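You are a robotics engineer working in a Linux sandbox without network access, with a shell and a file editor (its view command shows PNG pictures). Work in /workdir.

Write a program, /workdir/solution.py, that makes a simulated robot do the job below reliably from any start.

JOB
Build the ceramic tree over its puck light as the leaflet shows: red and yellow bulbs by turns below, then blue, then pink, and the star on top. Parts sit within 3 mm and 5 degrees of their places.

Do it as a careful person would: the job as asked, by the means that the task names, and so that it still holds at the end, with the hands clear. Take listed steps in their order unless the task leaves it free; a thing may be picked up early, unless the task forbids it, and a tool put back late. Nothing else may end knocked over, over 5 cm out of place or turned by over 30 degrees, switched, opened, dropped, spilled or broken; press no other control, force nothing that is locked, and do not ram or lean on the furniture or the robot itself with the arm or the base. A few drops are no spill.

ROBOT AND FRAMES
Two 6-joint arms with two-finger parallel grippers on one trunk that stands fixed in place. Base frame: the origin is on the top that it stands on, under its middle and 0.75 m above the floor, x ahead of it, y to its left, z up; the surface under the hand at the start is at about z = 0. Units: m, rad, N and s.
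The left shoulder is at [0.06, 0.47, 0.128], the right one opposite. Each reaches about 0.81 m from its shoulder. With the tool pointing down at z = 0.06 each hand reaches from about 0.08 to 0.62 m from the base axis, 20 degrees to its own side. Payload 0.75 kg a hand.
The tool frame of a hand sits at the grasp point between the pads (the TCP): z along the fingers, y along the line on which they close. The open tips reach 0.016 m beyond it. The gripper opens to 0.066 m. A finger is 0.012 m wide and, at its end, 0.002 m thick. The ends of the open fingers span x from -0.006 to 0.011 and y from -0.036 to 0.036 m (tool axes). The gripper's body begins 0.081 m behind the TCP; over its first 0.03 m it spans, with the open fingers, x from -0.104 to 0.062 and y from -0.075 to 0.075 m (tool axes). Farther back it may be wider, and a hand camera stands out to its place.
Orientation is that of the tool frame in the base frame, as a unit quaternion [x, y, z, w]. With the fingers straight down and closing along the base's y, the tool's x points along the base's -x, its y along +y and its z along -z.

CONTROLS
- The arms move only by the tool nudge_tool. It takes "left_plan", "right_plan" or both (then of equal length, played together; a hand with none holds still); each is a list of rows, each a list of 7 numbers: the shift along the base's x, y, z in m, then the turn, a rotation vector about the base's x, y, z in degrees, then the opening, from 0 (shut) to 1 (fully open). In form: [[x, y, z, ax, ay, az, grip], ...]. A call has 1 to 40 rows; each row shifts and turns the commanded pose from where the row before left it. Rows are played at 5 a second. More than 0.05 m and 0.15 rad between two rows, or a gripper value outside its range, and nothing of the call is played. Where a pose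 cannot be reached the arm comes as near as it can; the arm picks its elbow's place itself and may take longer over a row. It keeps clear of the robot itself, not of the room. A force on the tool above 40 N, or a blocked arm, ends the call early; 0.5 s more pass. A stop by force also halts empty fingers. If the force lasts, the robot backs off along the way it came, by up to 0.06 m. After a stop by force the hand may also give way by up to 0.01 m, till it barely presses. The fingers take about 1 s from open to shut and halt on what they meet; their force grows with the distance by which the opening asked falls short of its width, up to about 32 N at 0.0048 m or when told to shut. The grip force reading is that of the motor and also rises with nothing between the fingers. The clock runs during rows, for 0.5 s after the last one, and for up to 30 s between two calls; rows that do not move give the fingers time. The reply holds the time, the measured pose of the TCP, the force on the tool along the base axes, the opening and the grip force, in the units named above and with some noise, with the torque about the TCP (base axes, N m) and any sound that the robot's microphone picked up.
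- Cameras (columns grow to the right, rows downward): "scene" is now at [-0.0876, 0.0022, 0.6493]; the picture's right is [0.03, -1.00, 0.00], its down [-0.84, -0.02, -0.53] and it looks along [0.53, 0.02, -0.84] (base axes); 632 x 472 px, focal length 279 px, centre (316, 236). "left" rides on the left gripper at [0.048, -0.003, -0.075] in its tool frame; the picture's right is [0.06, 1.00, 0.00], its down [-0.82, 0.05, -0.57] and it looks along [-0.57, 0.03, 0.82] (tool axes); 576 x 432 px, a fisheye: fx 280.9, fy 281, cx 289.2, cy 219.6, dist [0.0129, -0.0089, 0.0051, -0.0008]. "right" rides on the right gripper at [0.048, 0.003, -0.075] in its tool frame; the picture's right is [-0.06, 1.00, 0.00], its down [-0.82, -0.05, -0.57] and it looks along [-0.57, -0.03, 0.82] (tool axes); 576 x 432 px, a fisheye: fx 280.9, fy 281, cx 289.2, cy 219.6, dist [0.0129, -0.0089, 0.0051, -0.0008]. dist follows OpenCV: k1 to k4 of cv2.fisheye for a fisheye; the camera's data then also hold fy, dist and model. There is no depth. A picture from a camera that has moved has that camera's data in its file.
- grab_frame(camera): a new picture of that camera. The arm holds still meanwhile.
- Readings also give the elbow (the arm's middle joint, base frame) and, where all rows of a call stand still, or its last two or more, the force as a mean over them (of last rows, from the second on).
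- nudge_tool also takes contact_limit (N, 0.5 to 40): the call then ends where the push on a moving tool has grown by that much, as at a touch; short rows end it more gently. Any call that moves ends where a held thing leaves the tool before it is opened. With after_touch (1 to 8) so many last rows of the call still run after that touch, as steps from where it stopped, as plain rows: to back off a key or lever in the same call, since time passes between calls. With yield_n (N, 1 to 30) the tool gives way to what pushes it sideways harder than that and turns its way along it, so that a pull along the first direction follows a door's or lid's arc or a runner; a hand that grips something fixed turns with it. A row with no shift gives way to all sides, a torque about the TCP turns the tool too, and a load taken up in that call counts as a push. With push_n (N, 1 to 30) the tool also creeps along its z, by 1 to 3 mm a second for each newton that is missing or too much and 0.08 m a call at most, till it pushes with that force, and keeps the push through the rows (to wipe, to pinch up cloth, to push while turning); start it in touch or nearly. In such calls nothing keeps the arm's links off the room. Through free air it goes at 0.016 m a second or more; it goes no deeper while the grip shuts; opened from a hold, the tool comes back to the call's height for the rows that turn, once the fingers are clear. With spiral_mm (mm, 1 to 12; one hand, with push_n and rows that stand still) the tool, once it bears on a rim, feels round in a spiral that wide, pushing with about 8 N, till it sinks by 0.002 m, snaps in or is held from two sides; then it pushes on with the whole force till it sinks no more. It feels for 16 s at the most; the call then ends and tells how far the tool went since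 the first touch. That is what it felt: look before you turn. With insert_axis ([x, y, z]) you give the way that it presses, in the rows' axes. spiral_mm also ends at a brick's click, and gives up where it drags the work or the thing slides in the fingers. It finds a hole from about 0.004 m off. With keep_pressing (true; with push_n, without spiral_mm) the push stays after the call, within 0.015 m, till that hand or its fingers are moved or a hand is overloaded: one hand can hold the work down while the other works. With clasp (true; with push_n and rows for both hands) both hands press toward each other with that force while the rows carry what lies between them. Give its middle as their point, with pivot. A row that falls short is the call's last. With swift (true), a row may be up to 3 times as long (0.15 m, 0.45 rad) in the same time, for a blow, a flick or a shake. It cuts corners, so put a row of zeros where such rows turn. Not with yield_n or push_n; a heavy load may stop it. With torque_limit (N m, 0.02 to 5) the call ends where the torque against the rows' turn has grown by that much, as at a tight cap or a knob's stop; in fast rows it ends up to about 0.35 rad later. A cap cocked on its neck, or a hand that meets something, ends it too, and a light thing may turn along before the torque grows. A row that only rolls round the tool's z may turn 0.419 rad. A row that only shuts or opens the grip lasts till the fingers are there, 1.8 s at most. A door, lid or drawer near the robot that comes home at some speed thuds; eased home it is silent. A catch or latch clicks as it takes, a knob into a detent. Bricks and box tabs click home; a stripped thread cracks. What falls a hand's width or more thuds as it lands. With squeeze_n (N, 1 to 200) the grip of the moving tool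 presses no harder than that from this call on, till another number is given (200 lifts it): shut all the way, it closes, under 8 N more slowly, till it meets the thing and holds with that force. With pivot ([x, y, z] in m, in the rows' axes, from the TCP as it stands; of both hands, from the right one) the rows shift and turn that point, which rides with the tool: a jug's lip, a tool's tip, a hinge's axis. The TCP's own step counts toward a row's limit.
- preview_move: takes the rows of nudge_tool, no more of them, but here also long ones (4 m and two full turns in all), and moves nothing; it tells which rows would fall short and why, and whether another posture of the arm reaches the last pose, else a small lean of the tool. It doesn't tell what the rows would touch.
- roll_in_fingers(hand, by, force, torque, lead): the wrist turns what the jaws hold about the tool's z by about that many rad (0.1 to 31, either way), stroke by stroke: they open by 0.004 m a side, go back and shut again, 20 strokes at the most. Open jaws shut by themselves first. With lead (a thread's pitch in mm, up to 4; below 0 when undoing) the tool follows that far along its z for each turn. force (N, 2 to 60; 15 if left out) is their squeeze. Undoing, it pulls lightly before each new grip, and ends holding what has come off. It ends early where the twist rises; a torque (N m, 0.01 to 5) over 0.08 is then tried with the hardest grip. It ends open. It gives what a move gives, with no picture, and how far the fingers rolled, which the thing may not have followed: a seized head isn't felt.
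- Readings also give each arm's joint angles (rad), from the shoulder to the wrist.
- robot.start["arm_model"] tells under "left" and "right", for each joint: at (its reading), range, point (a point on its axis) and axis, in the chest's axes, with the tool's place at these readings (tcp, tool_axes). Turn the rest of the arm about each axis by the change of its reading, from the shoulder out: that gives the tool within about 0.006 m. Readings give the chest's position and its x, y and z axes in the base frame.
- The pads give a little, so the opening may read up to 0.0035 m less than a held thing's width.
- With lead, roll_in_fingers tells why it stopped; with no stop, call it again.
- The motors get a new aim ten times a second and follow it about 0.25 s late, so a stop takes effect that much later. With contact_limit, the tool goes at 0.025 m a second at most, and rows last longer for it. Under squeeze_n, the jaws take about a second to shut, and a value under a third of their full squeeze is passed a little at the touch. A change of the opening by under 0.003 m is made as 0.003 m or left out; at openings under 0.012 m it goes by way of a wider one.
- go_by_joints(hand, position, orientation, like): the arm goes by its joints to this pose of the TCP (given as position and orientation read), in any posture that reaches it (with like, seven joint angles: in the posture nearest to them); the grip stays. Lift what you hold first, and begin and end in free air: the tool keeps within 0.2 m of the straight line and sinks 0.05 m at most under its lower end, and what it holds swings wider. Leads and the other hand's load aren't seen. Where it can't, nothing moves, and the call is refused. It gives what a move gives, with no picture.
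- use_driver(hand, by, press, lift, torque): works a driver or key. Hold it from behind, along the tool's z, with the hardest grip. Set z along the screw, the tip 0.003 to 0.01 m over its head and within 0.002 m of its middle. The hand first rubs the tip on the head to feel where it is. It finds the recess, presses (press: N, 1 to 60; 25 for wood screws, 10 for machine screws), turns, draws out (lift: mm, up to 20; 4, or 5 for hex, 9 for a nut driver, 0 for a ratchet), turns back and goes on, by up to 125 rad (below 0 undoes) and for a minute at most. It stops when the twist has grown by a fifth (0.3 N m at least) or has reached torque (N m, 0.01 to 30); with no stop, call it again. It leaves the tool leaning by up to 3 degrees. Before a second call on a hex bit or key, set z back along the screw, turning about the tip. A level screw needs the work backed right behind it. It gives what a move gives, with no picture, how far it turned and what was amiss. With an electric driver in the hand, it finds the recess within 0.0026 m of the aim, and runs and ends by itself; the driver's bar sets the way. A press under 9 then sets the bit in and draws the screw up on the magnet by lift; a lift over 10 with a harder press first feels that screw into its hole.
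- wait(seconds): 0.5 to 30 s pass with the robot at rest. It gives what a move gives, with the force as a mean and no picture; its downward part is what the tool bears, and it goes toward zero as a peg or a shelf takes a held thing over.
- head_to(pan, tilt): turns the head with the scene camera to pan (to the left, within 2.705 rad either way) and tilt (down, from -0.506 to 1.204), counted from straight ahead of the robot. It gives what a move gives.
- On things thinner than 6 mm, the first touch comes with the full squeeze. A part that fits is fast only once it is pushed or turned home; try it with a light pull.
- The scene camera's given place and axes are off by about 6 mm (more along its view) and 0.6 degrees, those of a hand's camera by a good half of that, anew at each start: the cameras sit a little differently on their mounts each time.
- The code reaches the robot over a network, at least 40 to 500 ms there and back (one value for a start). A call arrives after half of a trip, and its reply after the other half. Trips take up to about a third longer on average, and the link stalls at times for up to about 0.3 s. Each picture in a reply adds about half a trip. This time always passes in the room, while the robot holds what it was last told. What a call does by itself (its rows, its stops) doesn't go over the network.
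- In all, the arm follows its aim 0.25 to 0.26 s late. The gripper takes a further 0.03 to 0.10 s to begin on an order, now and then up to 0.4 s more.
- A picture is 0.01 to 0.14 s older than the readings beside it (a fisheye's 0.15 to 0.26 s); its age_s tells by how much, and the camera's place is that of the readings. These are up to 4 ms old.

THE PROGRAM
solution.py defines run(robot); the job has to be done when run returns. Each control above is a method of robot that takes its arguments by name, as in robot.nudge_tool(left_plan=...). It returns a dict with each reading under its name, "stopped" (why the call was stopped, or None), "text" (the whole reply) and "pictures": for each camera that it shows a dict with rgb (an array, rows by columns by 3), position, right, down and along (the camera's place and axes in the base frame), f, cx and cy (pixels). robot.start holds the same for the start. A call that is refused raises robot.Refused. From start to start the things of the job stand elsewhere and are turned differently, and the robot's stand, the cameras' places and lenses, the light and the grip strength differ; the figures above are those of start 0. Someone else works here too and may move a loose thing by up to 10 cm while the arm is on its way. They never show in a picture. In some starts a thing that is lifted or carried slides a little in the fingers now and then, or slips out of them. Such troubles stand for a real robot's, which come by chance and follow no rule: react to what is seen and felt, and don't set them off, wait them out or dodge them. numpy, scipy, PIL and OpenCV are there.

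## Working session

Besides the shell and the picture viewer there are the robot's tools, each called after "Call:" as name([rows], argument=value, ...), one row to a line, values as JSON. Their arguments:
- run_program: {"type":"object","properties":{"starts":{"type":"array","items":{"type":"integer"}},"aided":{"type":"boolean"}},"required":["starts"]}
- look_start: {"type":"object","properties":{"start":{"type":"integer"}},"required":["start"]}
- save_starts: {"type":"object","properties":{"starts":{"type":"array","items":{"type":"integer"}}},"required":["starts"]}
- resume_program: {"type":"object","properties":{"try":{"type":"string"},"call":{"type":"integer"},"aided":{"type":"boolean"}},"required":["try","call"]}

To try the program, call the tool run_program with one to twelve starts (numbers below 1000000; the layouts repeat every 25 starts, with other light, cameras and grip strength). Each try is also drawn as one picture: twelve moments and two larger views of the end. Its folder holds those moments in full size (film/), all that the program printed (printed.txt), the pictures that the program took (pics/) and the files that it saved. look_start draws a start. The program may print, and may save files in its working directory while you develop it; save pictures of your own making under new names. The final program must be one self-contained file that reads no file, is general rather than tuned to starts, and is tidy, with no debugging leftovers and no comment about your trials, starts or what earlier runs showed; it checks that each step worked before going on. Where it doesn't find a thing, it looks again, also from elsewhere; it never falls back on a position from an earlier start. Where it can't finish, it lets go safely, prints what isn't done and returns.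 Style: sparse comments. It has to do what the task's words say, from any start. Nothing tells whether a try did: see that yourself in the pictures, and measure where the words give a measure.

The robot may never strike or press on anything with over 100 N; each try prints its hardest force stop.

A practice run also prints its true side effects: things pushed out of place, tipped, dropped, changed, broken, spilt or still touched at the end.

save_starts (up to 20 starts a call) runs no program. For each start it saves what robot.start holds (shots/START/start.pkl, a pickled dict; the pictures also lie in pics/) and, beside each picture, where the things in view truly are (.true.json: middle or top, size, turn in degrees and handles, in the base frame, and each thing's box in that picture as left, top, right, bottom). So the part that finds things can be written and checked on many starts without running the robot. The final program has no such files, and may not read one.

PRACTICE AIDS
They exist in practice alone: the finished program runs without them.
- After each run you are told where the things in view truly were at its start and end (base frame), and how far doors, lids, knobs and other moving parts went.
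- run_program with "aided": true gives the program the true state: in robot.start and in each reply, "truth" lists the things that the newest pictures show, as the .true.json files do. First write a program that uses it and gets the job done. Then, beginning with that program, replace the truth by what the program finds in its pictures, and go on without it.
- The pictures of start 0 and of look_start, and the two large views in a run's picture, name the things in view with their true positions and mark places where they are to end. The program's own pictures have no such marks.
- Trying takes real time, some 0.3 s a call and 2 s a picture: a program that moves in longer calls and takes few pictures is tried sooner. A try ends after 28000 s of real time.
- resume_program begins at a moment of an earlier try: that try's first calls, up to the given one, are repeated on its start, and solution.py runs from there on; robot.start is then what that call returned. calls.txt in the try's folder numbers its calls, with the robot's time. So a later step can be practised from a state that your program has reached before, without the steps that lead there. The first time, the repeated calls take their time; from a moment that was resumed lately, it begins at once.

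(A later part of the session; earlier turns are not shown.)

```bash
cd /workdir; cat src/e_scene.py src/f_room.py
```

```text
# ---------------------------------------------------------------- colours and the overview

# For each colour: its direction in chroma, and channel weights that make it stand out from all else.
HUES = {'red': (-8 * DEG, [1.0, -1.3, -0.3]), 'pink': (39 * DEG, [1.0, -2.3, 1.0]),
        'blue': (115 * DEG, [-0.6, -0.6, 1.0]), 'yellow': (-83 * DEG, [0.5, 0.5, -1.6])}


def classes(view):
    colours = cv2.GaussianBlur(view.colours, (0, 0), 0.6)
    a, b = chroma(colours)
    light = colours.max(2)
    return {'green': (a < -0.3) & (b < 0.45) & (light > 25),
            'white': (np.hypot(a + 0.12, b - 0.22) < 0.14) & (light > 115),
            'wood': (np.abs(a) < 0.05) & (np.abs(b + 0.02) < 0.13) & (light > 90),
            'rack': (a > 0.035) & (a < 0.2) & (np.abs(b + 0.08) < 0.14) & (light > 90),
            'brown': (a > -0.02) & (a < 0.6) & (np.abs(b) < 0.4) & (colours[..., 1] < 140),
            'dark': light < 110, 'bright': colours.min(2) > 150}


def colour_masks(colours):
    a, b = chroma(cv2.GaussianBlur(colours, (0, 0), 0.6))
    hue, strength, light = np.arctan2(b, a), np.hypot(a, b), colours.max(2)
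    limits = {'red': (0.55, 85), 'pink': (0.4, 85), 'blue': (0.58, 70), 'yellow': (0.45, 85)}
    return {colour: (np.abs(wrap(hue - HUES[colour][0])) < 23 * DEG) & (strength > least) & (light > darkest)
            for colour, (least, darkest) in limits.items()}


def blobs(mask, least):
    """The pixels of each patch in a mask."""
    labels, _ = ndimage.label(mask, np.ones((3, 3)))
    patches = [np.argwhere(labels[box] == k + 1)[:, ::-1] + [box[1].start, box[0].start]
               for k, box in enumerate(ndimage.find_objects(labels))]
    return [patch for patch in patches if len(patch) >= least]


def search(view, maps, probes, yaws=(0.0,), avoid=(), near=None, step=0.008):
    """The pose on the table at which probes (points, class, weight) score best, and that score."""
    def scores(places, yaw):
        total = np.zeros(len(places))
        for points, name, weight in probes:
            uv = np.round(view.project(places[:, None] + points @ rot([0, 0, yaw]).T)).astype(int)
            at = np.clip(uv, 0, np.array(maps[name].shape[::-1]) - 1)
            total += weight * (maps[name][at[..., 1], at[..., 0]] & view.inside(uv)).mean(1)
        return total

    def best(places, yaws):
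        table = np.array([scores(places, yaw) for yaw in yaws])
        weights = np.clip(table - table.max() + 0.02, 0, None)
        k = np.unravel_index(table.argmax(), table.shape)
        weights *= norm(places - places[k[1]]) < step
        return np.average(places, 0, weights.sum(0)), yaws[k[0]], table.max()

    if near is None:
        places = np.mgrid[-0.1:0.58:step, -0.58:0.55:step, 0:1].reshape(3, -1).T
    else:
        places = near + np.mgrid[-15:16, -15:16, 0:1].reshape(3, -1).T * step
    for centre, radius in avoid:
        places = places[norm((places - centre)[:, :2]) > radius]
    place, yaw, _ = best(places, yaws)
    fine = place + np.mgrid[-8:9, -8:9, 0:1].reshape(3, -1).T * step / 6
    place, yaw, score = best(fine, yaw + np.arange(-9, 10, 1.5) * DEG if len(yaws) > 1 else yaws)
    return upright(place, yaw), score


def rectangle(half, z):
    t = np.linspace(-1, 1, 9)
    x, y = np.r_[t, t, 0 * t + 1, 0 * t - 1], np.r_[0 * t + 1, 0 * t - 1, t, t]
    return np.c_[x * half[0], y * half[1], 0 * x + z]


def spot_tier(view, maps, tier, avoid):
    r = tier.radius / MM
    inside = lathe([(r - 7, 5), (r - 12, 8), (0.5 * r, 30)], 12)
    outside = lathe([(r + 11, 3)], 16)
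    T, score = search(view, maps, [(inside, 'green', 1), (outside, 'green', -1), (outside, 'wood', 0.2)], avoid=avoid)
    return T if score > 0.72 else None


def spot_base(view, maps):
    T, score = search(view, maps, [(lathe([(48, 30), (60, 12)], 12), 'white', 1), (lathe([(24, 51)], 12), 'brown', 1),
                                   (lathe([(80, 5)], 12), 'white', -1)])
    return T if score > 0.9 else None


def spot_puck(view, maps):
    T, score = search(view, maps, [(lathe([(3, 33), (7, 33)], 5), 'bright', 1), (lathe([(16, 29)], 12), 'dark', 1),
                                   (lathe([(40, 0)], 8), 'dark', -0.5), (lathe([(17, 32)], 8), 'green', -1)], step=0.005)
    return T if score > 1.35 else None


def spot_rack(view, maps):
    half = RACK_HALF
    probes = [(rectangle(half + margin * MM, RACK_TOP), 'rack', weight)
              for margin, weight in ((-38, 0.4), (-14, 0.6), (-4, 0.6), (5, -0.4), (15, -0.4))]
    T, score = search(view, maps, probes, np.arange(-90, 90, 15) * DEG, step=0.018)
    return T if score > 0.6 else None


def spot_bulbs(view, maps, hidden):
    """Colour and rough place of every bulb-coloured patch on the table."""
    found = []
    for colour in HUES:
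        for patch in blobs(view.masks[colour] & ~hidden, 3):
            place = view.on_level(patch.mean(0), 0.022)
            area = len(patch) * (norm(place - view.eye) / view.focal[0]) ** 2
            uv = np.round(view.project(place + lathe([(28, -22), (40, -22)], 8))).astype(int)
            if not (view.inside(uv).all() and -0.12 < place[0] < 0.6 and abs(place[1]) < 0.6 and 45e-6 < area < 1500e-6):
                continue
            if (maps['wood'] | maps['rack'])[uv[:, 1], uv[:, 0]].mean() > 0.3:
                found.append((colour, place))
    return found


# ---------------------------------------------------------------- close measurements

def hue_edges(view, colour):
    return -view.colours @ np.float32(HUES[colour][1])


def measure_collar(view, T):
    a, b = chroma(cv2.GaussianBlur(view.colours, (0, 0), 1.0))
    ring = cv2.morphologyEx(((a > 0.1) & (view.colours[..., 1] < 150)).astype(np.uint8), cv2.MORPH_OPEN, np.ones((3, 3)))
    T, score = search(view, {'brown': ring, 'white': classes(view)['white']},
                      [(lathe([(24, 51), (26, 49)], 18), 'brown', 1), (lathe([(40, 35), (50, 30)], 18), 'white', 0.6)],
                      near=T[:3, 3], step=0.003)
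    T, share = fit_solid(view, view.colours[..., 1:].sum(2), COLLAR, T, freedoms((4, 4, 0)), (7, 4, 3), 20)
    return T if score > 0.8 and share > 0.55 else None


def measure_puck(view, T, reach, freedom, across=UP):
    maps = classes(view)
    score, T = match_solid(view, maps['bright'], Puck.lens, T, reach, across)
    rim = view.project(apply(T, lathe([(15.5, 29.7)], 12)))
    if score < 0.6 or sample(maps['dark'].astype(np.float32), rim).mean() < 0.5:
        return None
    T, share = fit_solid(view, -view.colours[..., 1], Puck.lens, T, freedom, (4, 3), 20)
    return T if share > 0.6 else None


def measure_coloured(view, thing, T, reach, freedom, across=UP):
    """Fits a bulb or the star near a pose. Gives the quality of the fit, from 0 to 1, and the pose."""
    mask = view.masks[thing.colour]
    score, T = match_solid(view, mask, thing.parts, T, reach, across)
    if score < 0.35:
        return 0.0, T
    T, share = fit_solid(view, hue_edges(view, thing.colour), thing.parts, T, freedom, (4, 3, 2), 12)
    return (match_solid(view, mask, thing.parts, T, 0.0)[0] + share) / 2, T


def measure_shaded(view, thing, T):
    """Fits a bulb or the star between the fingers, where it is dark: by a change of colour with a plain ground beyond it."""
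    light = np.log(view.colours + 40)
    image = 120 * (light - 0.6 * light.mean(2, keepdims=True))
    points, normals = silhouette(view, T, thing.parts)
    trials = np.mgrid[-6:6.1:0.4, -7:7.1:0.7, -12:12.1:1.5].reshape(3, -1).T
    motion = trials @ freedoms((1, 0, 1), (0, 1, 0), view.tool[:3, :3], T[:3, 3] - apply(view.tool, PAD))
    lever = points @ T[:3, :3].T
    uv = view.project(T[:3, 3] + lever + motion[:, None, :3] + np.cross(motion[:, None, 3:], lever))
    a, b, c, d = (cv2.remap(image, (uv + k * normals).astype(np.float32), None, cv2.INTER_LINEAR) for k in (-1.1, 1.1, 2.3, 4.3))
    score = (np.minimum(norm(a - b), 30) - 0.5 * np.minimum(norm(c - d), 30)).mean(1)
    belief = 4 * score - 3 * np.log(1 + norm(trials / [1.2, 1.2, 1.5]) ** 2)
    weights = np.exp(belief - belief.max()) * (norm((trials - trials[belief.argmax()]) / [1, 2, 4]) < 1)
    return nudged(T, np.average(motion, 0, weights))


def measure_loose(view, thing, pixel, rack):
    """The pose of a bulb or the star near a pixel: upright or on its side, on the table or on the rack. Or None."""
    trials = []
    for floor, foot in ((0.0, 0.0), (RACK_TOP, RACK_TOP - PEG)):
        if floor and not rack.covers(view.on_level(pixel, 0.025), 0.01):
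            continue
        place = view.on_level(pixel, floor + thing.width / 2) - thing.width / 2 * UP
        poses = [thing.laid(place, yaw) for yaw in np.arange(30) * SPIN]
        if isinstance(thing, Bulb):
            poses.append(frame(view.on_level(pixel, foot + thing.centre) - thing.centre * UP))
        for T in poses:
            score, T = match_solid(view, view.masks[thing.colour], thing.parts, T, 0.012)
            if rack.covers(apply(T, thing.centre * UP)) == bool(floor):
                trials.append((score, T))
    best = 0.6, None
    for lying in (False, True):
        score, T = max((t for t in trials if (t[1][2, 2] < 0.5) == lying), key=lambda t: t[0], default=(0, None))
        if score > 0.45:
            fit = measure_coloured(view, thing, T, 0.0, freedoms((4, 4, 0), (0, 0, 15 * lying)))
            best = max(best, fit, key=lambda t: t[0])
    return best[1]


def measure_star(view, star, seats):
    """The pose of the star, upright at one of the seats, or None."""
    mask = view.masks[star.colour]
    seats = [p for p in seats if sample(mask.astype(np.float32), view.project(p + lathe([(2, 28), (2, 36)], 3))).max() > 0.5]
    trials = [match_solid(view, mask, star.parts, upright(p, yaw), 0.003) for p in seats for yaw in np.arange(12) * 15 * DEG]
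    score, T = max(trials, key=lambda t: t[0], default=(0, None))
    if score < 0.55:
        return None
    quality, T = measure_coloured(view, star, T, 0.0, freedoms((2, 2, 0), (0, 0, 10)))
    return T if quality > 0.6 else None


# ---------------------------------------------------------------- clearance

def box_points(x, y, z, step=0.011):
    axes = [np.linspace(a, b, int(np.ceil((b - a) * MM / step)) + 1) * MM for a, b in (x, y, z)]
    X = np.stack(np.meshgrid(*axes, indexing='ij'), -1)
    shell = np.ones(X.shape[:3], bool)
    shell[1:-1, 1:-1, :-1] = False
    return X[shell]


HAND = np.vstack([box_points((-24, 24), (-75, 75), (-100, -75), 0.013), box_points((40, 62), (-10, 10), (-92, -70)),
                  box_points((-104, -60), (-25, 25), (-130, -90), 0.014)])
FINGER_SECTIONS = np.array([[16, -2, 8.5, 2.5], [-16, -13, 16, 17], [-45, -25, 25, 21], [-52, -27, 27, 42], [-75, -24, 24, 42]])
FINGER = np.array([[x, y, z] for z in (16, 12, 7, 1, -6, -16, -26, -36, -45, -52, -63)
                   for low, high, thick in [[np.interp(-z, -FINGER_SECTIONS[:, 0], FINGER_SECTIONS[:, k]) for k in (1, 2, 3)]]
                   for x in np.linspace(low, high, int((high - low) // 10) + 2)
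                   for y in np.linspace(0, thick, int(thick // 11) + 2)]) * MM


def finger_points(opening):
    finger = FINGER + [0, opening / 2, 0]
    return [finger, finger * [1, -1, 1]]


def hand_points(opening):
    return np.vstack([HAND] + finger_points(opening))


class Room:
    """Tells how far points are from the table, the things on it and the cards at its back."""
    SIDE_WALL = -0.6
    CARD_SLOPE = 3.0
    ROBOT = [block(np.eye(4), 0.052, 0.02), block(np.eye(4), 0.034, 0.06), block(frame([-0.015, 0, 0]), 0.032, 0.7)] + [
        block(frame([x, y, 0]), r, top) for y in (-0.47, 0.47)
        for x, r, top in ((0.06, 0.1, 0.015), (0.06, 0.09, 0.06), (0.06, 0.055, 0.17), (-0.07, 0.07, 0.07))]

    def __init__(self, cards, blocks):
        self.cards, self.blocks = cards, np.array(self.ROBOT + blocks)

    def clearance(self, X, lift=1.0, radius=0.0):
        """The least distance; height above a thing counts lift times."""
        low, high = X.min(0), X.max(0)
        B = self.blocks
        size = B[:, 3:6].sum(1)[:, None] + 0.06
        B = B[((B[:, :2] > low[:2] - size) & (B[:, :2] < high[:2] + size)).all(1) & (B[:, 6] > low[2] - 0.08 / lift)]
        least = min(low[2] * lift, low[1] - self.SIDE_WALL,
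                    0.95 * (np.interp(X[:, 1], *self.cards) + X[:, 2] / self.CARD_SLOPE - X[:, 0]).min())
        X = X[X[:, 2] < B[:, 6].max(initial=0) + 0.08 / lift]
        if len(B) and len(X):
            dx, dy, c, s = X[:, :1] - B[:, 0], X[:, 1:2] - B[:, 1], np.cos(B[:, 2]), np.sin(B[:, 2])
            aside = np.hypot(np.maximum(np.abs(c * dx + s * dy) - B[:, 3], 0), np.maximum(np.abs(c * dy - s * dx) - B[:, 4], 0))
            aside, above = aside - B[:, 5], (X[:, 2:] - B[:, 6]) * lift
            least = min(least, np.where((aside > 0) & (above > 0), np.hypot(aside, above), np.maximum(aside, above)).min())
        return least - radius

    def arm_clearance(self, arm, q, points, lift=1.0):
        """For the hand with its load, given as points in the tool frame, and for the wrist and forearm."""
        T, _, joints = arm.chain.solve(q + arm.offsets)
        limb = np.vstack([np.linspace(apply(T, -0.125 * UP), joints[4], 4), np.linspace(joints[4], joints[2], 8)[1:-2]])
        return min(self.clearance(apply(T, points), lift), self.clearance(limb, radius=0.042))


def spot_cards(view, maps):
    """How far ahead the cards at the back begin, for each y."""
    flat, _, X = view.flatten(maps['white'].astype(np.uint8), frame([0.6, 0, 0]), 0.7, 0.005)
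    flat = cv2.morphologyEx(flat, cv2.MORPH_OPEN, np.ones((2, 21), np.uint8)) * (X[..., 0] > -0.14)
    edge = np.where(flat.any(0), X[flat.argmax(0), 0, 0] + 0.6, 0.7)
    edge[np.abs(X[0, :, 1]) > 0.55] = 0.7
    return X[0, :, 1], np.minimum(ndimage.minimum_filter1d(edge, 11), 0.62)
```

```bash
cd /workdir; cat src/g_bench.py
```

```text
# ---------------------------------------------------------------- looking and moving

FREE = [0.05, 0.05, 0.05, 0.1, 0.1, 0.3]
STANDING = [0.05, 0.05, 0.0003, 0.002, 0.002, 0.3]
FIXED = [0.05, 0.05, 0.001, 0.002, 0.002, 0.3]


class Bench:
    """What is known of the things on the table, and safe motion among them."""

    def __init__(self, robot):
        self.robot, self.calibration = robot, Calibration()
        self.left, self.right = (Arm(robot, side, self.calibration) for side in ('left', 'right'))
        self.base, self.puck, self.star = Base('base', COLLAR_TOP), Puck('puck light'), Star('star')
        self.rack = Rack('rack', RACK_HOLES)
        self.tiers = [Tier('large tier', ['red', 'yellow'] * 3, 79.6, 13.2, 74, 35, 56.5, 21.3, 75),
                      Tier('medium tier', ['blue'] * 5, 56.7, 13.3, 50, 27, 50, 15.4, 67),
                      Tier('small tier', ['pink'] * 3, 36.8, 11.7, 31, 13, 50, 9.4, 68)]
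        self.tiers[2].holes = np.vstack([self.tiers[2].holes, 0.0655 * UP])
        self.bulbs, self.landmarks = [], []
        self.cards = np.array([0.0]), np.array([0.62])

    @property
    def things(self):
        every = [self.base, self.puck, self.star, self.rack] + self.tiers + self.bulbs
        return [thing for thing in every if thing.T is not None and thing.where != 'hand']

    def room(self, without=None):
        return Room(self.cards, [b for thing in self.things if thing is not without for b in thing.blocks()])

    def other(self, arm):
        return self.left if arm is self.right else self.right

    def arms_for(self, p):
        return sorted((self.left, self.right), key=lambda arm: norm(p - arm.chain.shoulder) + 0.05 * (arm is self.left))

    def loose(self, colour):
        return [bulb for bulb in self.bulbs if bulb.colour == colour and bulb.where == 'table']

    # ---- motion

    def lifted(self, arm, T, z):
        """T raised to a height, and drawn toward the shoulder as far as reach requires."""
        for back in np.arange(0, 0.21, 0.03):
            pose = shifted(T, max(z - T[2, 3], 0) * UP - back * heading(arm.azimuth(T[:3, 3])))
            if arm.joints_for(pose) is not None:
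                return pose
        return T

    def routes(self, arm, goal):
        start = arm.T
        yield [goal]
        top = max(start[2, 3], goal[2, 3])
        azimuth = (arm.azimuth(start[:3, 3]) + arm.azimuth(goal[:3, 3])) / 2
        for z in top + np.array([0, 0.03, 0.06, 0.1, 0.15, 0.2, 0.26]):
            up, over = self.lifted(arm, start, z), self.lifted(arm, goal, z)
            yield [up, over, goal]
            home = tool_pose((arm.chain.shoulder + 0.3 * heading(azimuth)) * [1, 1, 0] + z * UP, azimuth, 15 * DEG)
            yield [up, home, over, goal]

    def travel(self, arm, goal, opening=None):
        """Goes to a pose by the first route that keeps clear of everything."""
        if norm(goal[:3, 3] - self.parking(arm)[:3, 3]) > 0.01:
            self.park(self.other(arm))
        room, best = self.room(), (-0.012, None)
        points = np.vstack([hand_points(max(arm.opening, opening or 0)), arm.load])
        for route in self.routes(arm, goal):
            route = [T for T, after in zip(route, route[1:]) if min(norm(difference(T, U)) for U in (after, arm.T)) > 0.005] + [goal]
            try:
                path = [arm.q] + arm.path(route, 0.015)
            except Trouble:
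                continue
            gaps = np.array([room.arm_clearance(arm, q, points) for q in path])
            gone = np.r_[0, np.cumsum(norm(np.diff([arm.chain.pose(q)[:3, 3] for q in path], axis=0)))]
            need = np.minimum(0.025, np.minimum(gaps[0] - 0.003 + 0.25 * gone, gaps[-1] - 0.003 + 0.25 * (gone[-1] - gone)))
            if (gaps - need).min() > best[0] and arm.allows(path[1:]):
                best = (gaps - need).min(), route
            if best[0] >= 0:
                break
        if best[1] is None:
            raise OutOfReach('the %s arm has no clear way' % arm.side)
        arm.move(*best[1], opening=opening)

    def rate(self, arm, T, points, room, rise=0.0, wanted=0.012, least=0.0005, lift=3.0):
        """The cost of working at a pose: small where it is roomy and well in reach, infinite where it cannot be done."""
        gap = room.clearance(apply(T, points), lift)
        low = arm.joints_for(T) if gap > least else None
        high = arm.joints_for(shifted(T, rise * UP)) if rise and low is not None else low
        if high is None or np.abs(high - low).max() > 0.9 or room.arm_clearance(arm, low, points, lift) <= least:
            return np.inf
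        if any(norm(difference(T, bad) * [3, 3, 1, 1, 1, 1]) < 0.15 for bad in arm.refused):
            return np.inf
        return 8 * max(1 - gap / wanted, 0) ** 3 + 2 * max(1 - gap / wanted, 0) ** 2 + 0.1 * abs(low[5]) + 2 * max(0.8 - high[2], 0) + max(0.7 - low[4], 0)

    def view_pose(self, arm, point, distance, turn=0.0, pitch=0.0):
        """A pose from which the hand's camera sees a point well, about so turned from the arm's own direction."""
        room, points, azimuth = self.room(), hand_points(FULL_OPENING), arm.azimuth(point)
        options = sorted((abs(a - turn) + 2 * abs(b - pitch) + 1500 * farther, a, b, farther) for farther in (0, 0.04, 0.08)
                         for a in range(turn - 120, turn + 121, 20) for b in range(-20, 41, 10))
        for _, a, b, farther in options:
            T = tool_pose(point, azimuth + a * DEG, b * DEG)
            T = shifted(T, -T[:3, :3] @ [0.012, 0, distance + farther])
            if self.rate(arm, T, points, room, least=0.03, lift=1) < np.inf and arm.reaches(T):
                return T
        raise OutOfReach('the %s arm cannot look there' % arm.side)

    def look_at(self, arm, point, distance, turn=0, pitch=0):
        self.travel(arm, self.view_pose(arm, point, distance, turn, pitch), FULL_OPENING)
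        return arm.look()

    def parking(self, arm):
        return tool_pose(arm.chain.shoulder * [1, 0.96, 0] + [0.28, 0, 0.3], 0.0)

    def park(self, arm):
        if norm(arm.place - self.parking(arm)[:3, 3]) > 0.04:
            self.travel(arm, self.parking(arm))

    # ---- close looks

    def hidden(self, view, things, margin):
        """Where these things or the fingers are in a picture."""
        shape = view.rgb.shape[:2]
        canvas = np.zeros(shape, np.uint8)
        for thing in things:
            if (thing.middle - view.eye) @ view.T[:3, 2] > 0.05:
                canvas |= stencil(view, thing.T, thing.hulls, shape)
        if view.dist is not None:
            canvas |= stencil(view, view.tool, finger_points(view.width), shape)
        return cv2.dilate(canvas, np.ones((2 * margin + 1,) * 2)).astype(bool)

    def note_holes(self, view, thing, reach=0.012, least=2):
        """Refines the calibration and the pose of a thing by its holes. Tells whether they were seen."""
        tier = thing is not self.rack
        turn = 15 * DEG if thing.sure or not tier else thing.symmetry / 2
        T, which, uv = match_holes(view, thing.holes, thing.T, reach, turn, 0.004 if thing.sure else 0.006, tier)
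        if len(which) < least:
            return False
        every, known = np.arange(len(which)), thing.body
        for sigma in [None] if known else [FIXED] if not tier else [FREE] if T[2, 3] > 0.01 else [STANDING, FREE]:
            thing.body = known or Body(self.calibration, T, sigma)
            for keep in [every] + [np.delete(every, k) for k in every if len(which) > 3]:
                if self.calibration.add(view.arm, view, [(thing.body, thing.holes[which[keep]])], uv[keep]):
                    thing.sure = True
                    view.refresh()
                    return True
        thing.body = known
        return False

    def note_base(self, view):
        T = measure_collar(view, self.base.T)
        if T is None:
            return False
        self.base.body = self.base.body or Body(self.calibration, T, STANDING)
        self.base.sure = True
        return self.calibration.add(view.arm, view, [(self.base.body, COLLAR_TOP)], view.project(apply(T, COLLAR_TOP)))

    def note_star(self, view):
        """Looks for the star in the rack and, once it has been missed there, lying about."""
        star = self.star
        T = measure_star(view, star, apply(self.rack.T, RACK_HOLES) - PEG * UP)
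        if T is None and star.T is not None:
            hidden = self.hidden(view, [thing for thing in self.things if thing.where == 'tree'], 3)
            patch = max(blobs(view.masks[star.colour] & ~hidden, 150), key=len, default=None)
            T = None if patch is None else measure_loose(view, star, patch.mean(0), self.rack)
        if T is not None:
            star.put(T, True)
            self.bulbs = [bulb for bulb in self.bulbs
                          if bulb.sure or bulb.colour != star.colour or norm((bulb.place - star.middle)[:2]) > 0.028]

    def note_bulbs(self, view, leave=None):
        """Brings the list of loose bulbs up to date with what a hand's camera sees from above."""
        hidden = self.hidden(view, [thing for thing in self.things if thing is not self.rack and
                                    (thing.where == 'tree' or thing is leave or not isinstance(thing, Bulb))], 3)

        def plain(p, radius):
            uv = view.project(p + lathe([(radius, 0), (radius / 2, 0)], 10))
            near = norm(p - view.eye) < 0.25 and view.steepness(p) > 0.8
            return near and view.inside(uv, 6).all() and not sample(hidden, uv).any()

        for colour in HUES:
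            listed, seen = [bulb for bulb in self.loose(colour) if bulb is not leave], []
            for patch in blobs(view.masks[colour] & ~hidden, 25):
                pixel = patch.mean(0)
                place = view.on_level(pixel, 0.018)
                bulb = min(listed, key=lambda b: norm(view.project(b.middle) - pixel), default=None)
                miss = np.inf if bulb is None else norm(view.on_level(pixel, bulb.middle[2]) - bulb.middle)
                if miss > (0.012 if bulb and bulb.sure else 0.035) or bulb in seen:
                    bulb = Bulb(colour)
                seen.append(bulb)
                if bulb.sure and miss < 0.004 or not plain(place, 13) or place[0] > np.interp(place[1], *self.cards):
                    continue
                T = measure_loose(view, bulb, pixel, self.rack)
                if T is not None:
                    bulb.put(T, True)
                    if bulb not in self.bulbs:
                        self.bulbs.append(bulb)
            for bulb in listed:
                if bulb not in seen and plain(bulb.middle, 10 if bulb.sure else 25):
                    self.bulbs.remove(bulb)

    def sight(self, view, thing):
        """Measures a thing anew. Tells whether it was seen about where it is thought to be."""
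        if isinstance(thing, Tier):
            if thing.sure and self.note_holes(view, thing):
                return True
            thing.put(thing.T, False, thing.where)
            return self.note_holes(view, thing, 0.05, 3)
        if thing is self.puck:
            T = measure_puck(view, thing.T, 0.035, freedoms((4, 4, 0)))
            thing.put(thing.T if T is None else T, T is not None)
        elif thing.sure:
            turn = 10 if thing is self.star or thing.lying else 0
            quality, T = measure_coloured(view, thing, thing.T, 0.006, freedoms((3, 3, 0), (0, 0, turn)), view.T[:3, 2])
            if quality > thing.least_quality and view.steepness(thing.middle) > 0.6:
                quality, T = measure_coloured(view, thing, thing.T, 0.006, freedoms((3, 3, 0), (0, 0, turn)))
                thing.put(T)
            thing.sure = quality > thing.least_quality
        elif thing is self.star:
            self.note_star(view)
        else:
            self.note_bulbs(view)
        return thing.sure

    def inspect(self, thing):
        """Looks at a thing from above, and from other sides if need be. Tells whether it is there."""
        distance = 0.085 + 0.5 * getattr(thing, 'radius', 0)
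        for arm in self.arms_for(thing.middle):
            for turn, pitch in ((0, 0), (70, 0), (-70, 10)):
                try:
                    view = self.look_at(arm, thing.middle, distance, turn, pitch)
                except Trouble:
                    break
                if self.sight(view, thing):
                    return True
                if thing not in self.things:
                    return False
            else:
                break
        return False

    # ---- wide looks

    def scene(self):
        """A picture from the head, its place corrected by the things that the hands have measured."""
        view = View(self.robot.grab_frame(camera='scene')['pictures']['scene'])
        errors = [thing.place - spotted for thing, spotted in self.landmarks if thing.sure]
        if errors:
            view.T = shifted(view.T, np.mean(errors, 0) * [1, 1, 0])
        return view

    def watch(self, view):
        """Notices if someone has moved the puck or a tier, by bare table where it should be."""
        loose = [thing for thing in [self.puck] + self.tiers if thing.where == 'table']
        for picture in (view, self.scene()) if loose else ():
            wood = classes(picture)['wood'].astype(np.float32)
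            for thing in loose:
                uv = picture.project(apply(thing.T, lathe([(thing.steps[0][0] - 13, 9)], 16)))
                if (sample(wood, uv) * picture.inside(uv)).mean() > 0.3:
                    thing.put(None)
                    raise Trouble('the %s has been moved' % thing.name)

    def wide_views(self):
        """Pictures from the head, then from the hands all over the table."""
        self.park(self.left)
        self.park(self.right)
        yield self.scene()
        for arm, x, y in ((self.right, 0.38, -0.18), (self.right, 0.18, -0.18), (self.right, 0.24, -0.4), (self.right, 0.42, -0.4),
                          (self.right, 0.02, -0.22), (self.left, 0.38, 0.08), (self.left, 0.18, 0.1), (self.left, 0.35, 0.33),
                          (self.left, 0.05, 0.22)):
            try:
                yield self.look_at(arm, np.array([x, y, 0]), 0.19)
            except Trouble:
                continue

    def spot(self, view):
        """Notes the rough places of all things whose places are not known."""
        maps = classes(view)
        built = [thing for thing in self.things if thing.where == 'tree']
        maps['green'] &= ~self.hidden(view, built + [tier for tier in self.tiers if tier.sure], 5)
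        for thing, finder in ((self.base, spot_base), (self.rack, spot_rack), (self.puck, spot_puck)):
            if thing.T is None:
                thing.put(finder(view, maps))
        for tier in self.tiers:
            if tier.T is None:
                taken = [(other.place, other.radius + 0.03) for other in self.tiers if other.T is not None]
                tier.put(spot_tier(view, maps, tier, taken))
        if view.dist is not None and self.rack.sure:
            self.note_bulbs(view)
        known = list(self.bulbs)
        for colour, place in spot_bulbs(view, maps, self.hidden(view, built + [self.star] * self.star.sure, 4)):
            near = [bulb for bulb in known if bulb.colour == colour and norm((bulb.middle - place)[:2]) < 0.03]
            if near:
                known.remove(min(near, key=lambda bulb: norm(bulb.middle - place)))
            elif colour == self.star.colour and self.star.T is None and sum(b.sure and b.colour == colour for b in self.bulbs) > 2:
                self.star.put(frame(place * [1, 1, 0]))
            elif self.room().clearance(place[None] + 0.08 * UP) > 0:
                self.bulbs.append(Bulb(colour))
                self.bulbs[-1].put(frame(place * [1, 1, 0]))

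    def find(self, thing):
        """Makes sure of the pose of the puck, a tier or the star, searching for it if it is not where it was."""
        if thing.T is not None and self.inspect(thing):
            return
        thing.put(None)
        for view in self.wide_views():
            self.spot(view)
            if thing.T is not None and self.inspect(thing):
                return
            thing.put(None)
        raise GiveUp('the %s was not found' % thing.name)

    def inspect_bulbs(self):
        while True:
            bulb = min((bulb for bulb in self.bulbs if not bulb.sure), key=lambda b: norm(b.place - self.right.place), default=None)
            if bulb is None:
                return
            if not self.inspect(bulb) and bulb in self.bulbs:
                self.bulbs.remove(bulb)

    def find_bulbs(self, colour, count):
        """Makes sure of the poses of so many loose bulbs of a colour."""
        views = self.wide_views()
        self.inspect_bulbs()
        while len(self.loose(colour)) < count:
            view = next(views, None)
            if view is None:
                return
            self.spot(view)
            self.inspect_bulbs()
```

```bash
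cd /workdir; cat src/h_job.py src/i_tree.py
```

```text
# ---------------------------------------------------------------- picking and placing

RISE = 0.035


class Builder(Bench):
    """Takes things up and seats them. A seat is a function that gives the pose where a thing belongs."""

    def places(self, thing, goal, held):
        """The tool's poses that put a held thing at its goal."""
        return [goal @ upright((0, 0, 0), a) @ inv(held) for a in np.arange(0, 2 * np.pi - 0.01, thing.symmetry)]

    def best_place(self, arm, thing, goal, held, room):
        points = hand_points(thing.span(inv(held)) + 0.010)
        rated = [(self.rate(arm, T, points, room, RISE), T) for T in self.places(thing, goal, held)]
        return next((t for t in sorted(rated, key=lambda t: t[0]) if t[0] < np.inf and arm.reaches(t[1])), (np.inf, None))

    def plan(self, thing, goal, grasps=None):
        """The cheapest way to take a thing so that it can be put at a goal: cost, arm and grasp."""
        room, best = self.room(thing), (np.inf, None, None)
        slack = 0.003 * UP * thing.lying
        arms = [arm for arm in self.arms_for(thing.place) if norm(thing.place - arm.chain.shoulder) < 0.8]
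        for cost, poses in grasps or thing.grasps():
            for arm in arms:
                if cost >= best[0]:
                    return best
                points, placing = hand_points(thing.span(poses[0]) + PLAY), {}
                for picking, k in sorted((self.rate(arm, shifted(thing.T @ T, slack), points, room, RISE), k) for k, T in enumerate(poses)):
                    if cost + picking >= best[0]:
                        break
                    alike = k % round(thing.symmetry / (2 * np.pi) * len(thing.spins))
                    if alike not in placing:
                        placing[alike] = self.best_place(arm, thing, goal, inv(poses[k]), room)[0]
                    if cost + picking + placing[alike] < best[0] and arm.reaches(thing.T @ poses[k]):
                        best = cost + picking + placing[alike], arm, poses[k]
        return best

    def settle(self, arm, T, tolerance, point=PAD, tries=4):
        """Corrects the tool's pose until a point of it is within a level and a vertical distance of where it should be."""
        for _ in range(tries):
            miss = apply(T, point) - apply(arm.T, point)
            if norm(miss[:2]) < tolerance[0] * MM and abs(miss[2]) < tolerance[1] * MM:
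                return
            try:
                arm.move(T, stride=0.008)
            except OutOfReach:
                if norm(miss) > 0.005:
                    raise

    def approach(self, thing, goal, grasps):
        """Brings a hand over a thing, until a look from there confirms the plan. Gives arm and grasp."""
        for _ in range(4):
            _, arm, grasp = self.plan(thing, goal, grasps)
            if arm is None:
                break
            planned, opening = thing.T, thing.span(grasp) + PLAY
            self.travel(arm, shifted(planned @ grasp, RISE * UP), opening)
            view = arm.look()
            if not self.sight(view, thing):
                raise Trouble('the %s is not where it was' % thing.name)
            self.watch(view)
            self.note_bulbs(view, thing)
            T = thing.T @ grasp
            roomy = self.room(thing).clearance(apply(shifted(T, 0.003 * UP * thing.lying), hand_points(opening))) > -0.002
            if norm(difference(thing.T, planned) * [1, 1, 1, 0.02, 0.02, 0.02]) < 0.004 and roomy and arm.reaches(T):
                return arm, grasp
        raise OutOfReach('no grasp of the %s lets it be put in place' % thing.name)

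    def pick(self, thing, goal, grasps=None):
        """Takes a thing up and tells with which arm."""
        arm, grasp = self.approach(thing, goal, grasps)
        T = thing.T @ grasp
        self.settle(arm, shifted(T, 0.026 * UP), (2, 5))
        arm.move(shifted(T, 0.004 * UP), stride=0.008)
        self.settle(arm, T, (1, 2), tries=3)
        arm.grip(0, squeeze_n=thing.squeeze)
        if abs(arm.width - thing.span(grasp)) > 0.004:
            thing.sure = False
            self.let_go(arm)
            raise Trouble('the %s was not caught' % thing.name)
        held, thing.where = inv(arm.T) @ thing.T, 'hand'
        if thing.lying:
            # The fingers have turned it parallel to themselves.
            k = np.abs(held[1, :3]).argmax()
            turn = rot(np.cross(held[:3, k], [0, np.sign(held[1, k]), 0]))
            held = frame(PAD, turn) @ shifted(held, -PAD)
        arm.hold(thing, shifted(held, [0, -apply(held, apply(grasp, PAD)[2] * UP)[1], 0]))
        arm.move(shifted(T, 0.012 * UP), stride=0.005, free=False, rest=0)
        arm.move(shifted(T, RISE * UP), stride=0.012)
        return arm

    def let_go(self, arm):
        heavy = arm.thing is not None and arm.thing.sag
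        arm.hold(None)
        if heavy:
            arm.move(arm.T, free=False, rest=0)
        arm.grip(arm.width + 0.012, rest=1)
        arm.move(shifted(arm.T, 0.012 * UP), shifted(arm.T, RISE * UP), stride=0.008)

    def measure_held(self, view):
        """Measures how the thing sits in the fingers."""
        arm, thing = view.arm, view.arm.thing
        T, axes = view.tool @ arm.held, view.tool[:3, :3]
        lever = T[:3, 3] - apply(view.tool, PAD)
        if isinstance(thing, Tier):
            guess, which, uv = match_holes(view, thing.sockets, T, 0.015, 12 * DEG, 0.006)
            freedom = np.vstack([freedoms((1.5, 0.5, 1.5), (0.7, 3, 0), axes, lever), freedoms((0, 0, 0), (0, 0, 3))])
            T = fit_points(view, thing.sockets[which], uv, T, freedom)[0] if len(which) else None
        elif thing is self.puck:
            T = measure_puck(view, T, 0.006, freedoms((2, 0.6, 1), (0, 0, 0), axes), axes[:, 2])
        else:
            T = measure_shaded(view, thing, T)
        if T is not None:
            arm.held = inv(view.tool) @ T
        return T is not None

    def hover(self, arm, goal):
        """Holds the thing over its goal, aside just so far that the camera sees past it. Gives its spin there."""
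        thing = arm.thing
        cost, T = self.best_place(arm, thing, goal, arm.held, self.room())
        if cost == np.inf:
            raise Trouble('the %s cannot be put in place as it is held' % thing.name)
        above = shifted(T, (thing.entry + 0.018) * UP)
        if thing.entry == PEG:
            away, ring = -unit(T[:3, 0] * [1, 1, 0]), goal[:3, 3] + lathe([(6.5, 8)], 12)
            view = View(self.robot.start['pictures'][arm.side])
            for aside in np.arange(0, 0.025, 0.003):
                pose = shifted(above, aside * away)
                view.T = pose @ arm.mount
                if not sample(stencil(view, pose @ arm.held, thing.parts, view.rgb.shape[:2]), view.project(ring)).any():
                    above = pose
                    break
        self.travel(arm, above)
        return inv(goal) @ T @ arm.held

    def aim(self, view, goal, tier, socket):
        """The goal of a peg, moved to where its socket is seen."""
        _, which, uv = match_holes(view, tier.holes[socket:socket + 1], tier.T, 0.003, 0, 0.003)
        if not len(which):
            return goal
        plane = tier.T @ frame(tier.holes[socket])
        return shifted(goal, plane[:3, :3] @ on_plane(view, uv[0], plane))

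    def sink(self, arm, T):
        """Lowers the hand against the joints' friction, but not against an obstacle. Tells whether it got down."""
        lower, bearing = T, arm.force[2]
        for _ in range(3):
            arm.move(lower, stride=0.003, free=False)
            high = arm.place[2] - T[2, 3]
            if high < 0.0035 or arm.force[2] - min(bearing, 0) > 7:
                break
            lower = shifted(lower, -min(high, 0.005) * UP)
        return high < 0.35 * arm.thing.entry

    def lower(self, arm, goal, socket, error):
        """Lowers the held thing into its place, aimed off by a possible error. Tells whether it went in."""
        for _ in range(3):
            held, spin = arm.held, self.hover(arm, goal)
            view = arm.look()
            self.measure_held(view)
            if norm(difference(arm.held, held)[3:]) < 3 * DEG:
                break
        if socket:
            goal = self.aim(view, goal, *socket)
        T = goal @ spin @ inv(arm.held)
        T = shifted(T, tool_pose((0, 0, 0), yaw_of(T @ np.diag([-1, 1, -1, 1])))[:3, :2] @ error)
        above = shifted(T, (arm.thing.entry + 0.003) * UP)
        arm.move(shifted(above, 0.007 * UP), shifted(above, 0.002 * UP), stride=0.008)
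        self.settle(arm, above, (0.8, 3.5), arm.held[:3, 3])
        if self.sink(arm, T):
            return True
        arm.move(shifted(above, 0.005 * UP), stride=0.008, free=False)
        return False

    def install(self, thing, goal, socket=None):
        """Carries a thing to its place and lets go. Gives a picture of it there."""
        arm = self.pick(thing, goal)
        if isinstance(thing, Tier):
            self.measure_held(arm.look())
        for error in np.array([[0, 0], [0, 0], [1.8, 0], [-1.8, 0], [0, 1.8], [0, -1.8], [3.4, 0], [-3.4, 0]]) * MM:
            if self.lower(arm, goal, socket, error):
                self.let_go(arm)
                thing.put(goal, False, 'tree')
                return arm.look()
        raise Trouble('the %s does not go into its place' % thing.name)

    def free_places(self, arm, radius):
        """Places on the table with room round them, the best first."""
        room, ring = self.room(), np.vstack([circle(radius, 0.004, 12), [0.004 * UP]])
        places = np.mgrid[0.05:0.5:0.025, -0.5:0.5:0.025, 0:1].reshape(3, -1).T
        places = places[np.abs(norm(places - arm.chain.shoulder) - 0.38) < 0.13]
        gaps = np.array([room.clearance(p + ring, 20) for p in places])
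        order = np.argsort(0.1 * norm(places - arm.place) - np.minimum(gaps, 0.05))
        return places[order][gaps[order] > 0.01]

    def set_down(self, arm, goal):
        thing = arm.thing
        cost, T = self.best_place(arm, thing, shifted(goal, 0.003 * UP), arm.held, self.room())
        if cost < np.inf:
            self.travel(arm, shifted(T, RISE * UP))
            arm.move(shifted(T, -0.003 * UP), stride=0.005, free=False)
            self.let_go(arm)
            thing.put(goal)
        return cost < np.inf

    def recover(self):
        """Leaves both hands empty and clear after a mishap."""
        for arm in (self.left, self.right):
            thing = arm.thing
            if thing is not None:
                arm.grip(0)
                if arm.width < thing.width - 0.004:
                    T = arm.T @ arm.held
                    below = [tier.place[2] + tier.shoulder for tier in self.tiers if tier.where == 'tree'] + [BASE_SEAT]
                    on_tree = isinstance(thing, Tier) and norm((T[:3, 3] - self.base.place)[:2]) < 0.03
                    thing.put(upright([T[0, 3], T[1, 3], max(below) * on_tree], yaw_of(T)))
                    arm.hold(None)
                    arm.grip(PLAY)
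            if self.room().clearance(apply(arm.T, np.vstack([hand_points(arm.width), arm.load]))) < 0.01:
                arm.move(self.lifted(arm, arm.T, arm.place[2] + RISE), stride=0.01, free=False)
            if arm.thing is not None:
                for place in self.free_places(arm, norm(thing.points[:, :2]).max())[:40]:
                    poses = [upright(place, a) for a in np.arange(0, thing.symmetry, 2 * SPIN)]
                    if isinstance(thing, Ornament):
                        poses += [thing.laid(place, arm.azimuth(place) + a) for a in (np.pi, 0)]
                    if any(self.set_down(arm, T) for T in poses):
                        break


# ---------------------------------------------------------------- the job

CROWN = 0.135


class Job(Builder):
    def __init__(self, robot):
        super().__init__(robot)
        self.line, self.sockets = 0.0, {}

    # ---- getting ready

    def calibrate_cameras(self):
        for arm in (self.left, self.right):
            picture = self.robot.start['pictures'][arm.side]
            for _ in range(3):
                found = locate_camera(picture, arm.nominal_mount, arm.width)
                if found:
                    self.calibration.add_prior(arm.index[6:], *found)
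                    break
                self.travel(arm, tool_pose(arm.place * [0.8, 0.8, 1], 0.0))
                picture = self.robot.grab_frame(camera=arm.side)['pictures'][arm.side]

    def overview(self):
        for view in self.wide_views():
            if view.dist is None:
                self.cards = spot_cards(view, classes(view))
            self.spot(view)
            if all(thing.T is not None for thing in [self.base, self.rack, self.puck] + self.tiers):
                self.landmarks = [(thing, thing.place) for thing in (self.base, self.rack) if view.dist is None]
                return
        raise GiveUp('not all parts were found')

    def calibrate(self, arm):
        """Looks at the tier nearest to an arm from several sides, then at the base."""
        tier = min(self.tiers, key=lambda t: norm(t.place - arm.chain.shoulder) - 2 * t.radius)
        seen = 0
        for turn, pitch in ((0, 0), (70, 10), (-70, 10), (0, 30), (40, 0), (-40, 20), (110, 0), (-110, 0)):
            if self.sight(self.look_at(arm, tier.middle, 0.09 + 0.6 * tier.radius, turn, pitch), tier):
                seen += 1
            elif not tier.sure:
                self.find(tier)
            if seen == 4:
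                break
        self.measure_base(arm)

    def measure_base(self, arm):
        seen = 0
        for turn, pitch in ((0, 10), (60, 20), (-60, 20), (0, 30), (100, 0)):
            seen += self.note_base(self.look_at(arm, apply(self.base.T, COLLAR_TOP[0]), 0.07, turn, pitch))
            if seen == 2:
                return
        if not seen:
            raise GiveUp('the base was not seen from near')

    def survey_rack(self):
        arm, views = self.arms_for(self.rack.place)[0], []
        for turn, pitch, along in ((0, 0, 0), (80, 0, -0.04), (-80, 0, 0.04), (0, 30, 0), (40, 0, 0), (-40, 10, 0)):
            views.append(self.look_at(arm, apply(self.rack.T, [0, along, RACK_TOP]), 0.12, turn, pitch))
            views[-1].used = self.note_holes(views[-1], self.rack, 0.02, 3)
            if sum(view.used for view in views) == 3:
                break
        if not self.rack.sure:
            raise GiveUp('the rack was not seen from near')
        for view in views:
            view.refresh()
            if not self.star.sure:
                self.note_star(view)
        for bulb in self.loose('yellow'):
            if not self.star.sure and self.rack.covers(bulb.place, 0.02):
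                self.note_star(self.look_at(arm, bulb.middle, 0.08, -30, 20))
        for view in views:
            self.note_bulbs(view)

    def prepare(self):
        if self.base.T is None:
            self.calibrate_cameras()
            self.overview()
            for arm in (self.left, self.right):
                self.calibrate(arm)
        self.survey_rack()
        colours = [colour for tier in self.tiers for colour in tier.colours]
        for colour in HUES:
            self.find_bulbs(colour, colours.count(colour))
        # One red, one blue and one pink socket lie on this line, and the star faces along it.
        self.line = self.right.azimuth(self.base.place) + 60 * DEG
        return True

    # ---- the steps; each tells whether it is done

    def fit_puck(self):
        goal = upright(self.base.place + BASE_SEAT * UP)
        if not self.puck.sure:
            self.find(self.puck)
        view = self.install(self.puck, goal)
        if not self.sight(view, self.puck):
            self.find(self.puck)
        self.puck.where = 'tree' if norm(self.puck.place - goal[:3, 3]) < 0.003 else 'table'
        return self.puck.where == 'tree'

    def tier_goal(self, tier):
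        k = self.tiers.index(tier)
        if k == 0:
            return upright(self.base.place + BASE_SEAT * UP, self.line)
        below = self.tiers[k - 1]
        return upright(apply(below.T, below.shoulder * UP), yaw_of(self.tiers[0].T))

    def fit_tier(self, tier):
        self.find(tier)
        self.sight(self.install(tier, self.tier_goal(tier)), tier)
        seen = 0
        for turn in (0, 70, -70, 35, -35):
            seen += self.sight(self.look_at(self.right, tier.middle, 0.08 + 0.6 * tier.radius, turn, 10), tier)
            if seen == 3:
                break
        goal = self.tier_goal(tier)
        turn = wrap(yaw_of(tier.T) - yaw_of(goal), tier.symmetry)
        if tier.sure and norm(tier.place - goal[:3, 3]) < 0.003 and max(tilt_of(tier.T), abs(turn)) < 3 * DEG:
            return True
        tier.where = 'table'
        return False

    def socket_goal(self, tier, socket):
        return tier.T @ frame(tier.holes[socket] + (SOCKET_TOP - PEG) * UP)

    def seated(self, view, thing, tier, socket):
        """True if a bulb or the star is seen in its socket, False if the socket is seen empty, else None."""
        goal = self.socket_goal(tier, socket)
        if len(match_holes(view, tier.holes[socket:socket + 1], tier.T, 0.003, 0, 0.002)[1]):
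            return False
        quality, T = measure_coloured(view, thing, goal, 0.003, freedoms((2, 2, 0), (0, 0, 5 * (thing is self.star))))
        return True if quality > thing.least_quality - 0.1 and norm(T[:3, 3] - goal[:3, 3]) < 0.0025 else None

    def confirm(self, view, thing, tier, socket):
        """Checks that a bulb or the star sits in its socket, from other sides if the picture leaves doubt."""
        goal = self.socket_goal(tier, socket)
        verdict = self.seated(view, thing, tier, socket)
        for turn in (0, 60, -60):
            if verdict is None:
                view = self.look_at(self.right, apply(goal, 0.02 * UP), 0.07, turn, 10)
                verdict = self.seated(view, thing, tier, socket)
        if verdict:
            thing.put(goal, True, 'tree')
            self.sockets[tier, socket] = thing
        else:
            thing.put(upright((goal[:3, 3] + 0.04 * unit(goal[:3, 3] - tier.place)) * [1, 1, 0]))
            self.sockets.pop((tier, socket), None)
        return bool(verdict)

    def lay_elsewhere(self, bulb):
        """Lays a lying bulb where, and so that, the hand can take it up at a slant."""
        arm, room, slanting = self.right, self.room(bulb), bulb.grasps()[0][1][0]
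        places = [p for p in self.free_places(arm, 0.03) if norm(p - self.base.place) > CROWN + 0.02]
        for place in places[:90:3]:
            for turn in (0, 30, -30, 60, -60, 90, -90):
                T = lying_pose(place + 0.0061 * UP, arm.azimuth(place) + np.pi + turn * DEG)
                raised = shifted(T, 0.003 * UP)
                useful = self.rate(arm, raised @ slanting, hand_points(bulb.width + PLAY), room, RISE) < 1.5
                if useful and self.plan(bulb, raised, bulb.flat_grasps())[1]:
                    self.set_down(self.pick(bulb, raised, bulb.flat_grasps()), T)
                    return
        raise Trouble('the %s cannot be taken where it lies' % bulb.name)

    def clear_site(self):
        """Moves away lying bulbs that the large tier would overhang."""
        for bulb in list(self.bulbs):
            if bulb.sure and bulb.lying and norm(bulb.middle - self.base.place) < CROWN:
                self.lay_elsewhere(bulb)
        self.inspect_bulbs()
        return not any(bulb.lying and norm(bulb.middle - self.base.place) < CROWN for bulb in self.bulbs)

    def fit_bulb(self, tier, colour):
        """Lying bulbs go first, into the sockets that suit their slanting grasp; upright ones fill the far sockets first."""
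        free = [k for k, c in enumerate(tier.colours) if c == colour and (tier, k) not in self.sockets]
        self.find_bulbs(colour, len(free))
        bulbs = sorted(self.loose(colour), key=lambda b: (not b.lying, norm(b.place - self.base.place)))
        if not bulbs:
            raise GiveUp('a %s bulb was not found' % colour)
        goals = {k: self.socket_goal(tier, k) for k in free}
        if bulbs[0].lying:
            bulb = bulbs[0]
            cost, socket = min((self.plan(bulb, goals[k])[0], k) for k in free)
            if cost > 6:
                self.lay_elsewhere(bulb)
                return False
        else:
            socket = max(free, key=lambda k: norm(goals[k][:3, 3] - self.right.chain.shoulder))
            bulb = next((bulb for bulb in bulbs if self.plan(bulb, goals[socket])[0] < 4), bulbs[0])
        return self.confirm(self.install(bulb, goals[socket], (tier, socket)), bulb, tier, socket)

    def fit_star(self):
        top = self.tiers[-1]
        if not self.star.sure and not self.inspect(self.star):
            raise GiveUp('the star was not found upright')
        view = self.install(self.star, self.socket_goal(top, 3), (top, 3))
        return self.confirm(view, self.star, top, 3)

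    def steps(self):
        steps = [('survey', self.prepare), ('clearing round the base', self.clear_site), (self.puck.name, self.fit_puck)]
        for tier in self.tiers:
            steps.append((tier.name, partial(self.fit_tier, tier)))
            steps += [('%s bulb' % colour, partial(self.fit_bulb, tier, colour)) for colour in tier.colours]
        return steps + [(self.star.name, self.fit_star)]

    def attempt(self, step):
        for _ in range(6):
            try:
                if step():
                    return
            except Trouble as trouble:
                print(trouble)
                self.recover()
        raise GiveUp('a step failed again and again')


def run(robot):
    job = Job(robot)
    steps = job.steps()
    try:
        while steps:
            job.attempt(steps[0][1])
            steps.pop(0)
        print('The tree is built.')
    except (GiveUp, Trouble) as reason:
        print('Gave up: %s. Not done: %s.' % (reason, ', '.join(name for name, _ in steps)))
    for action in (job.recover, partial(job.park, job.right), partial(job.park, job.left)):
        with suppress(Trouble):
            action()
```

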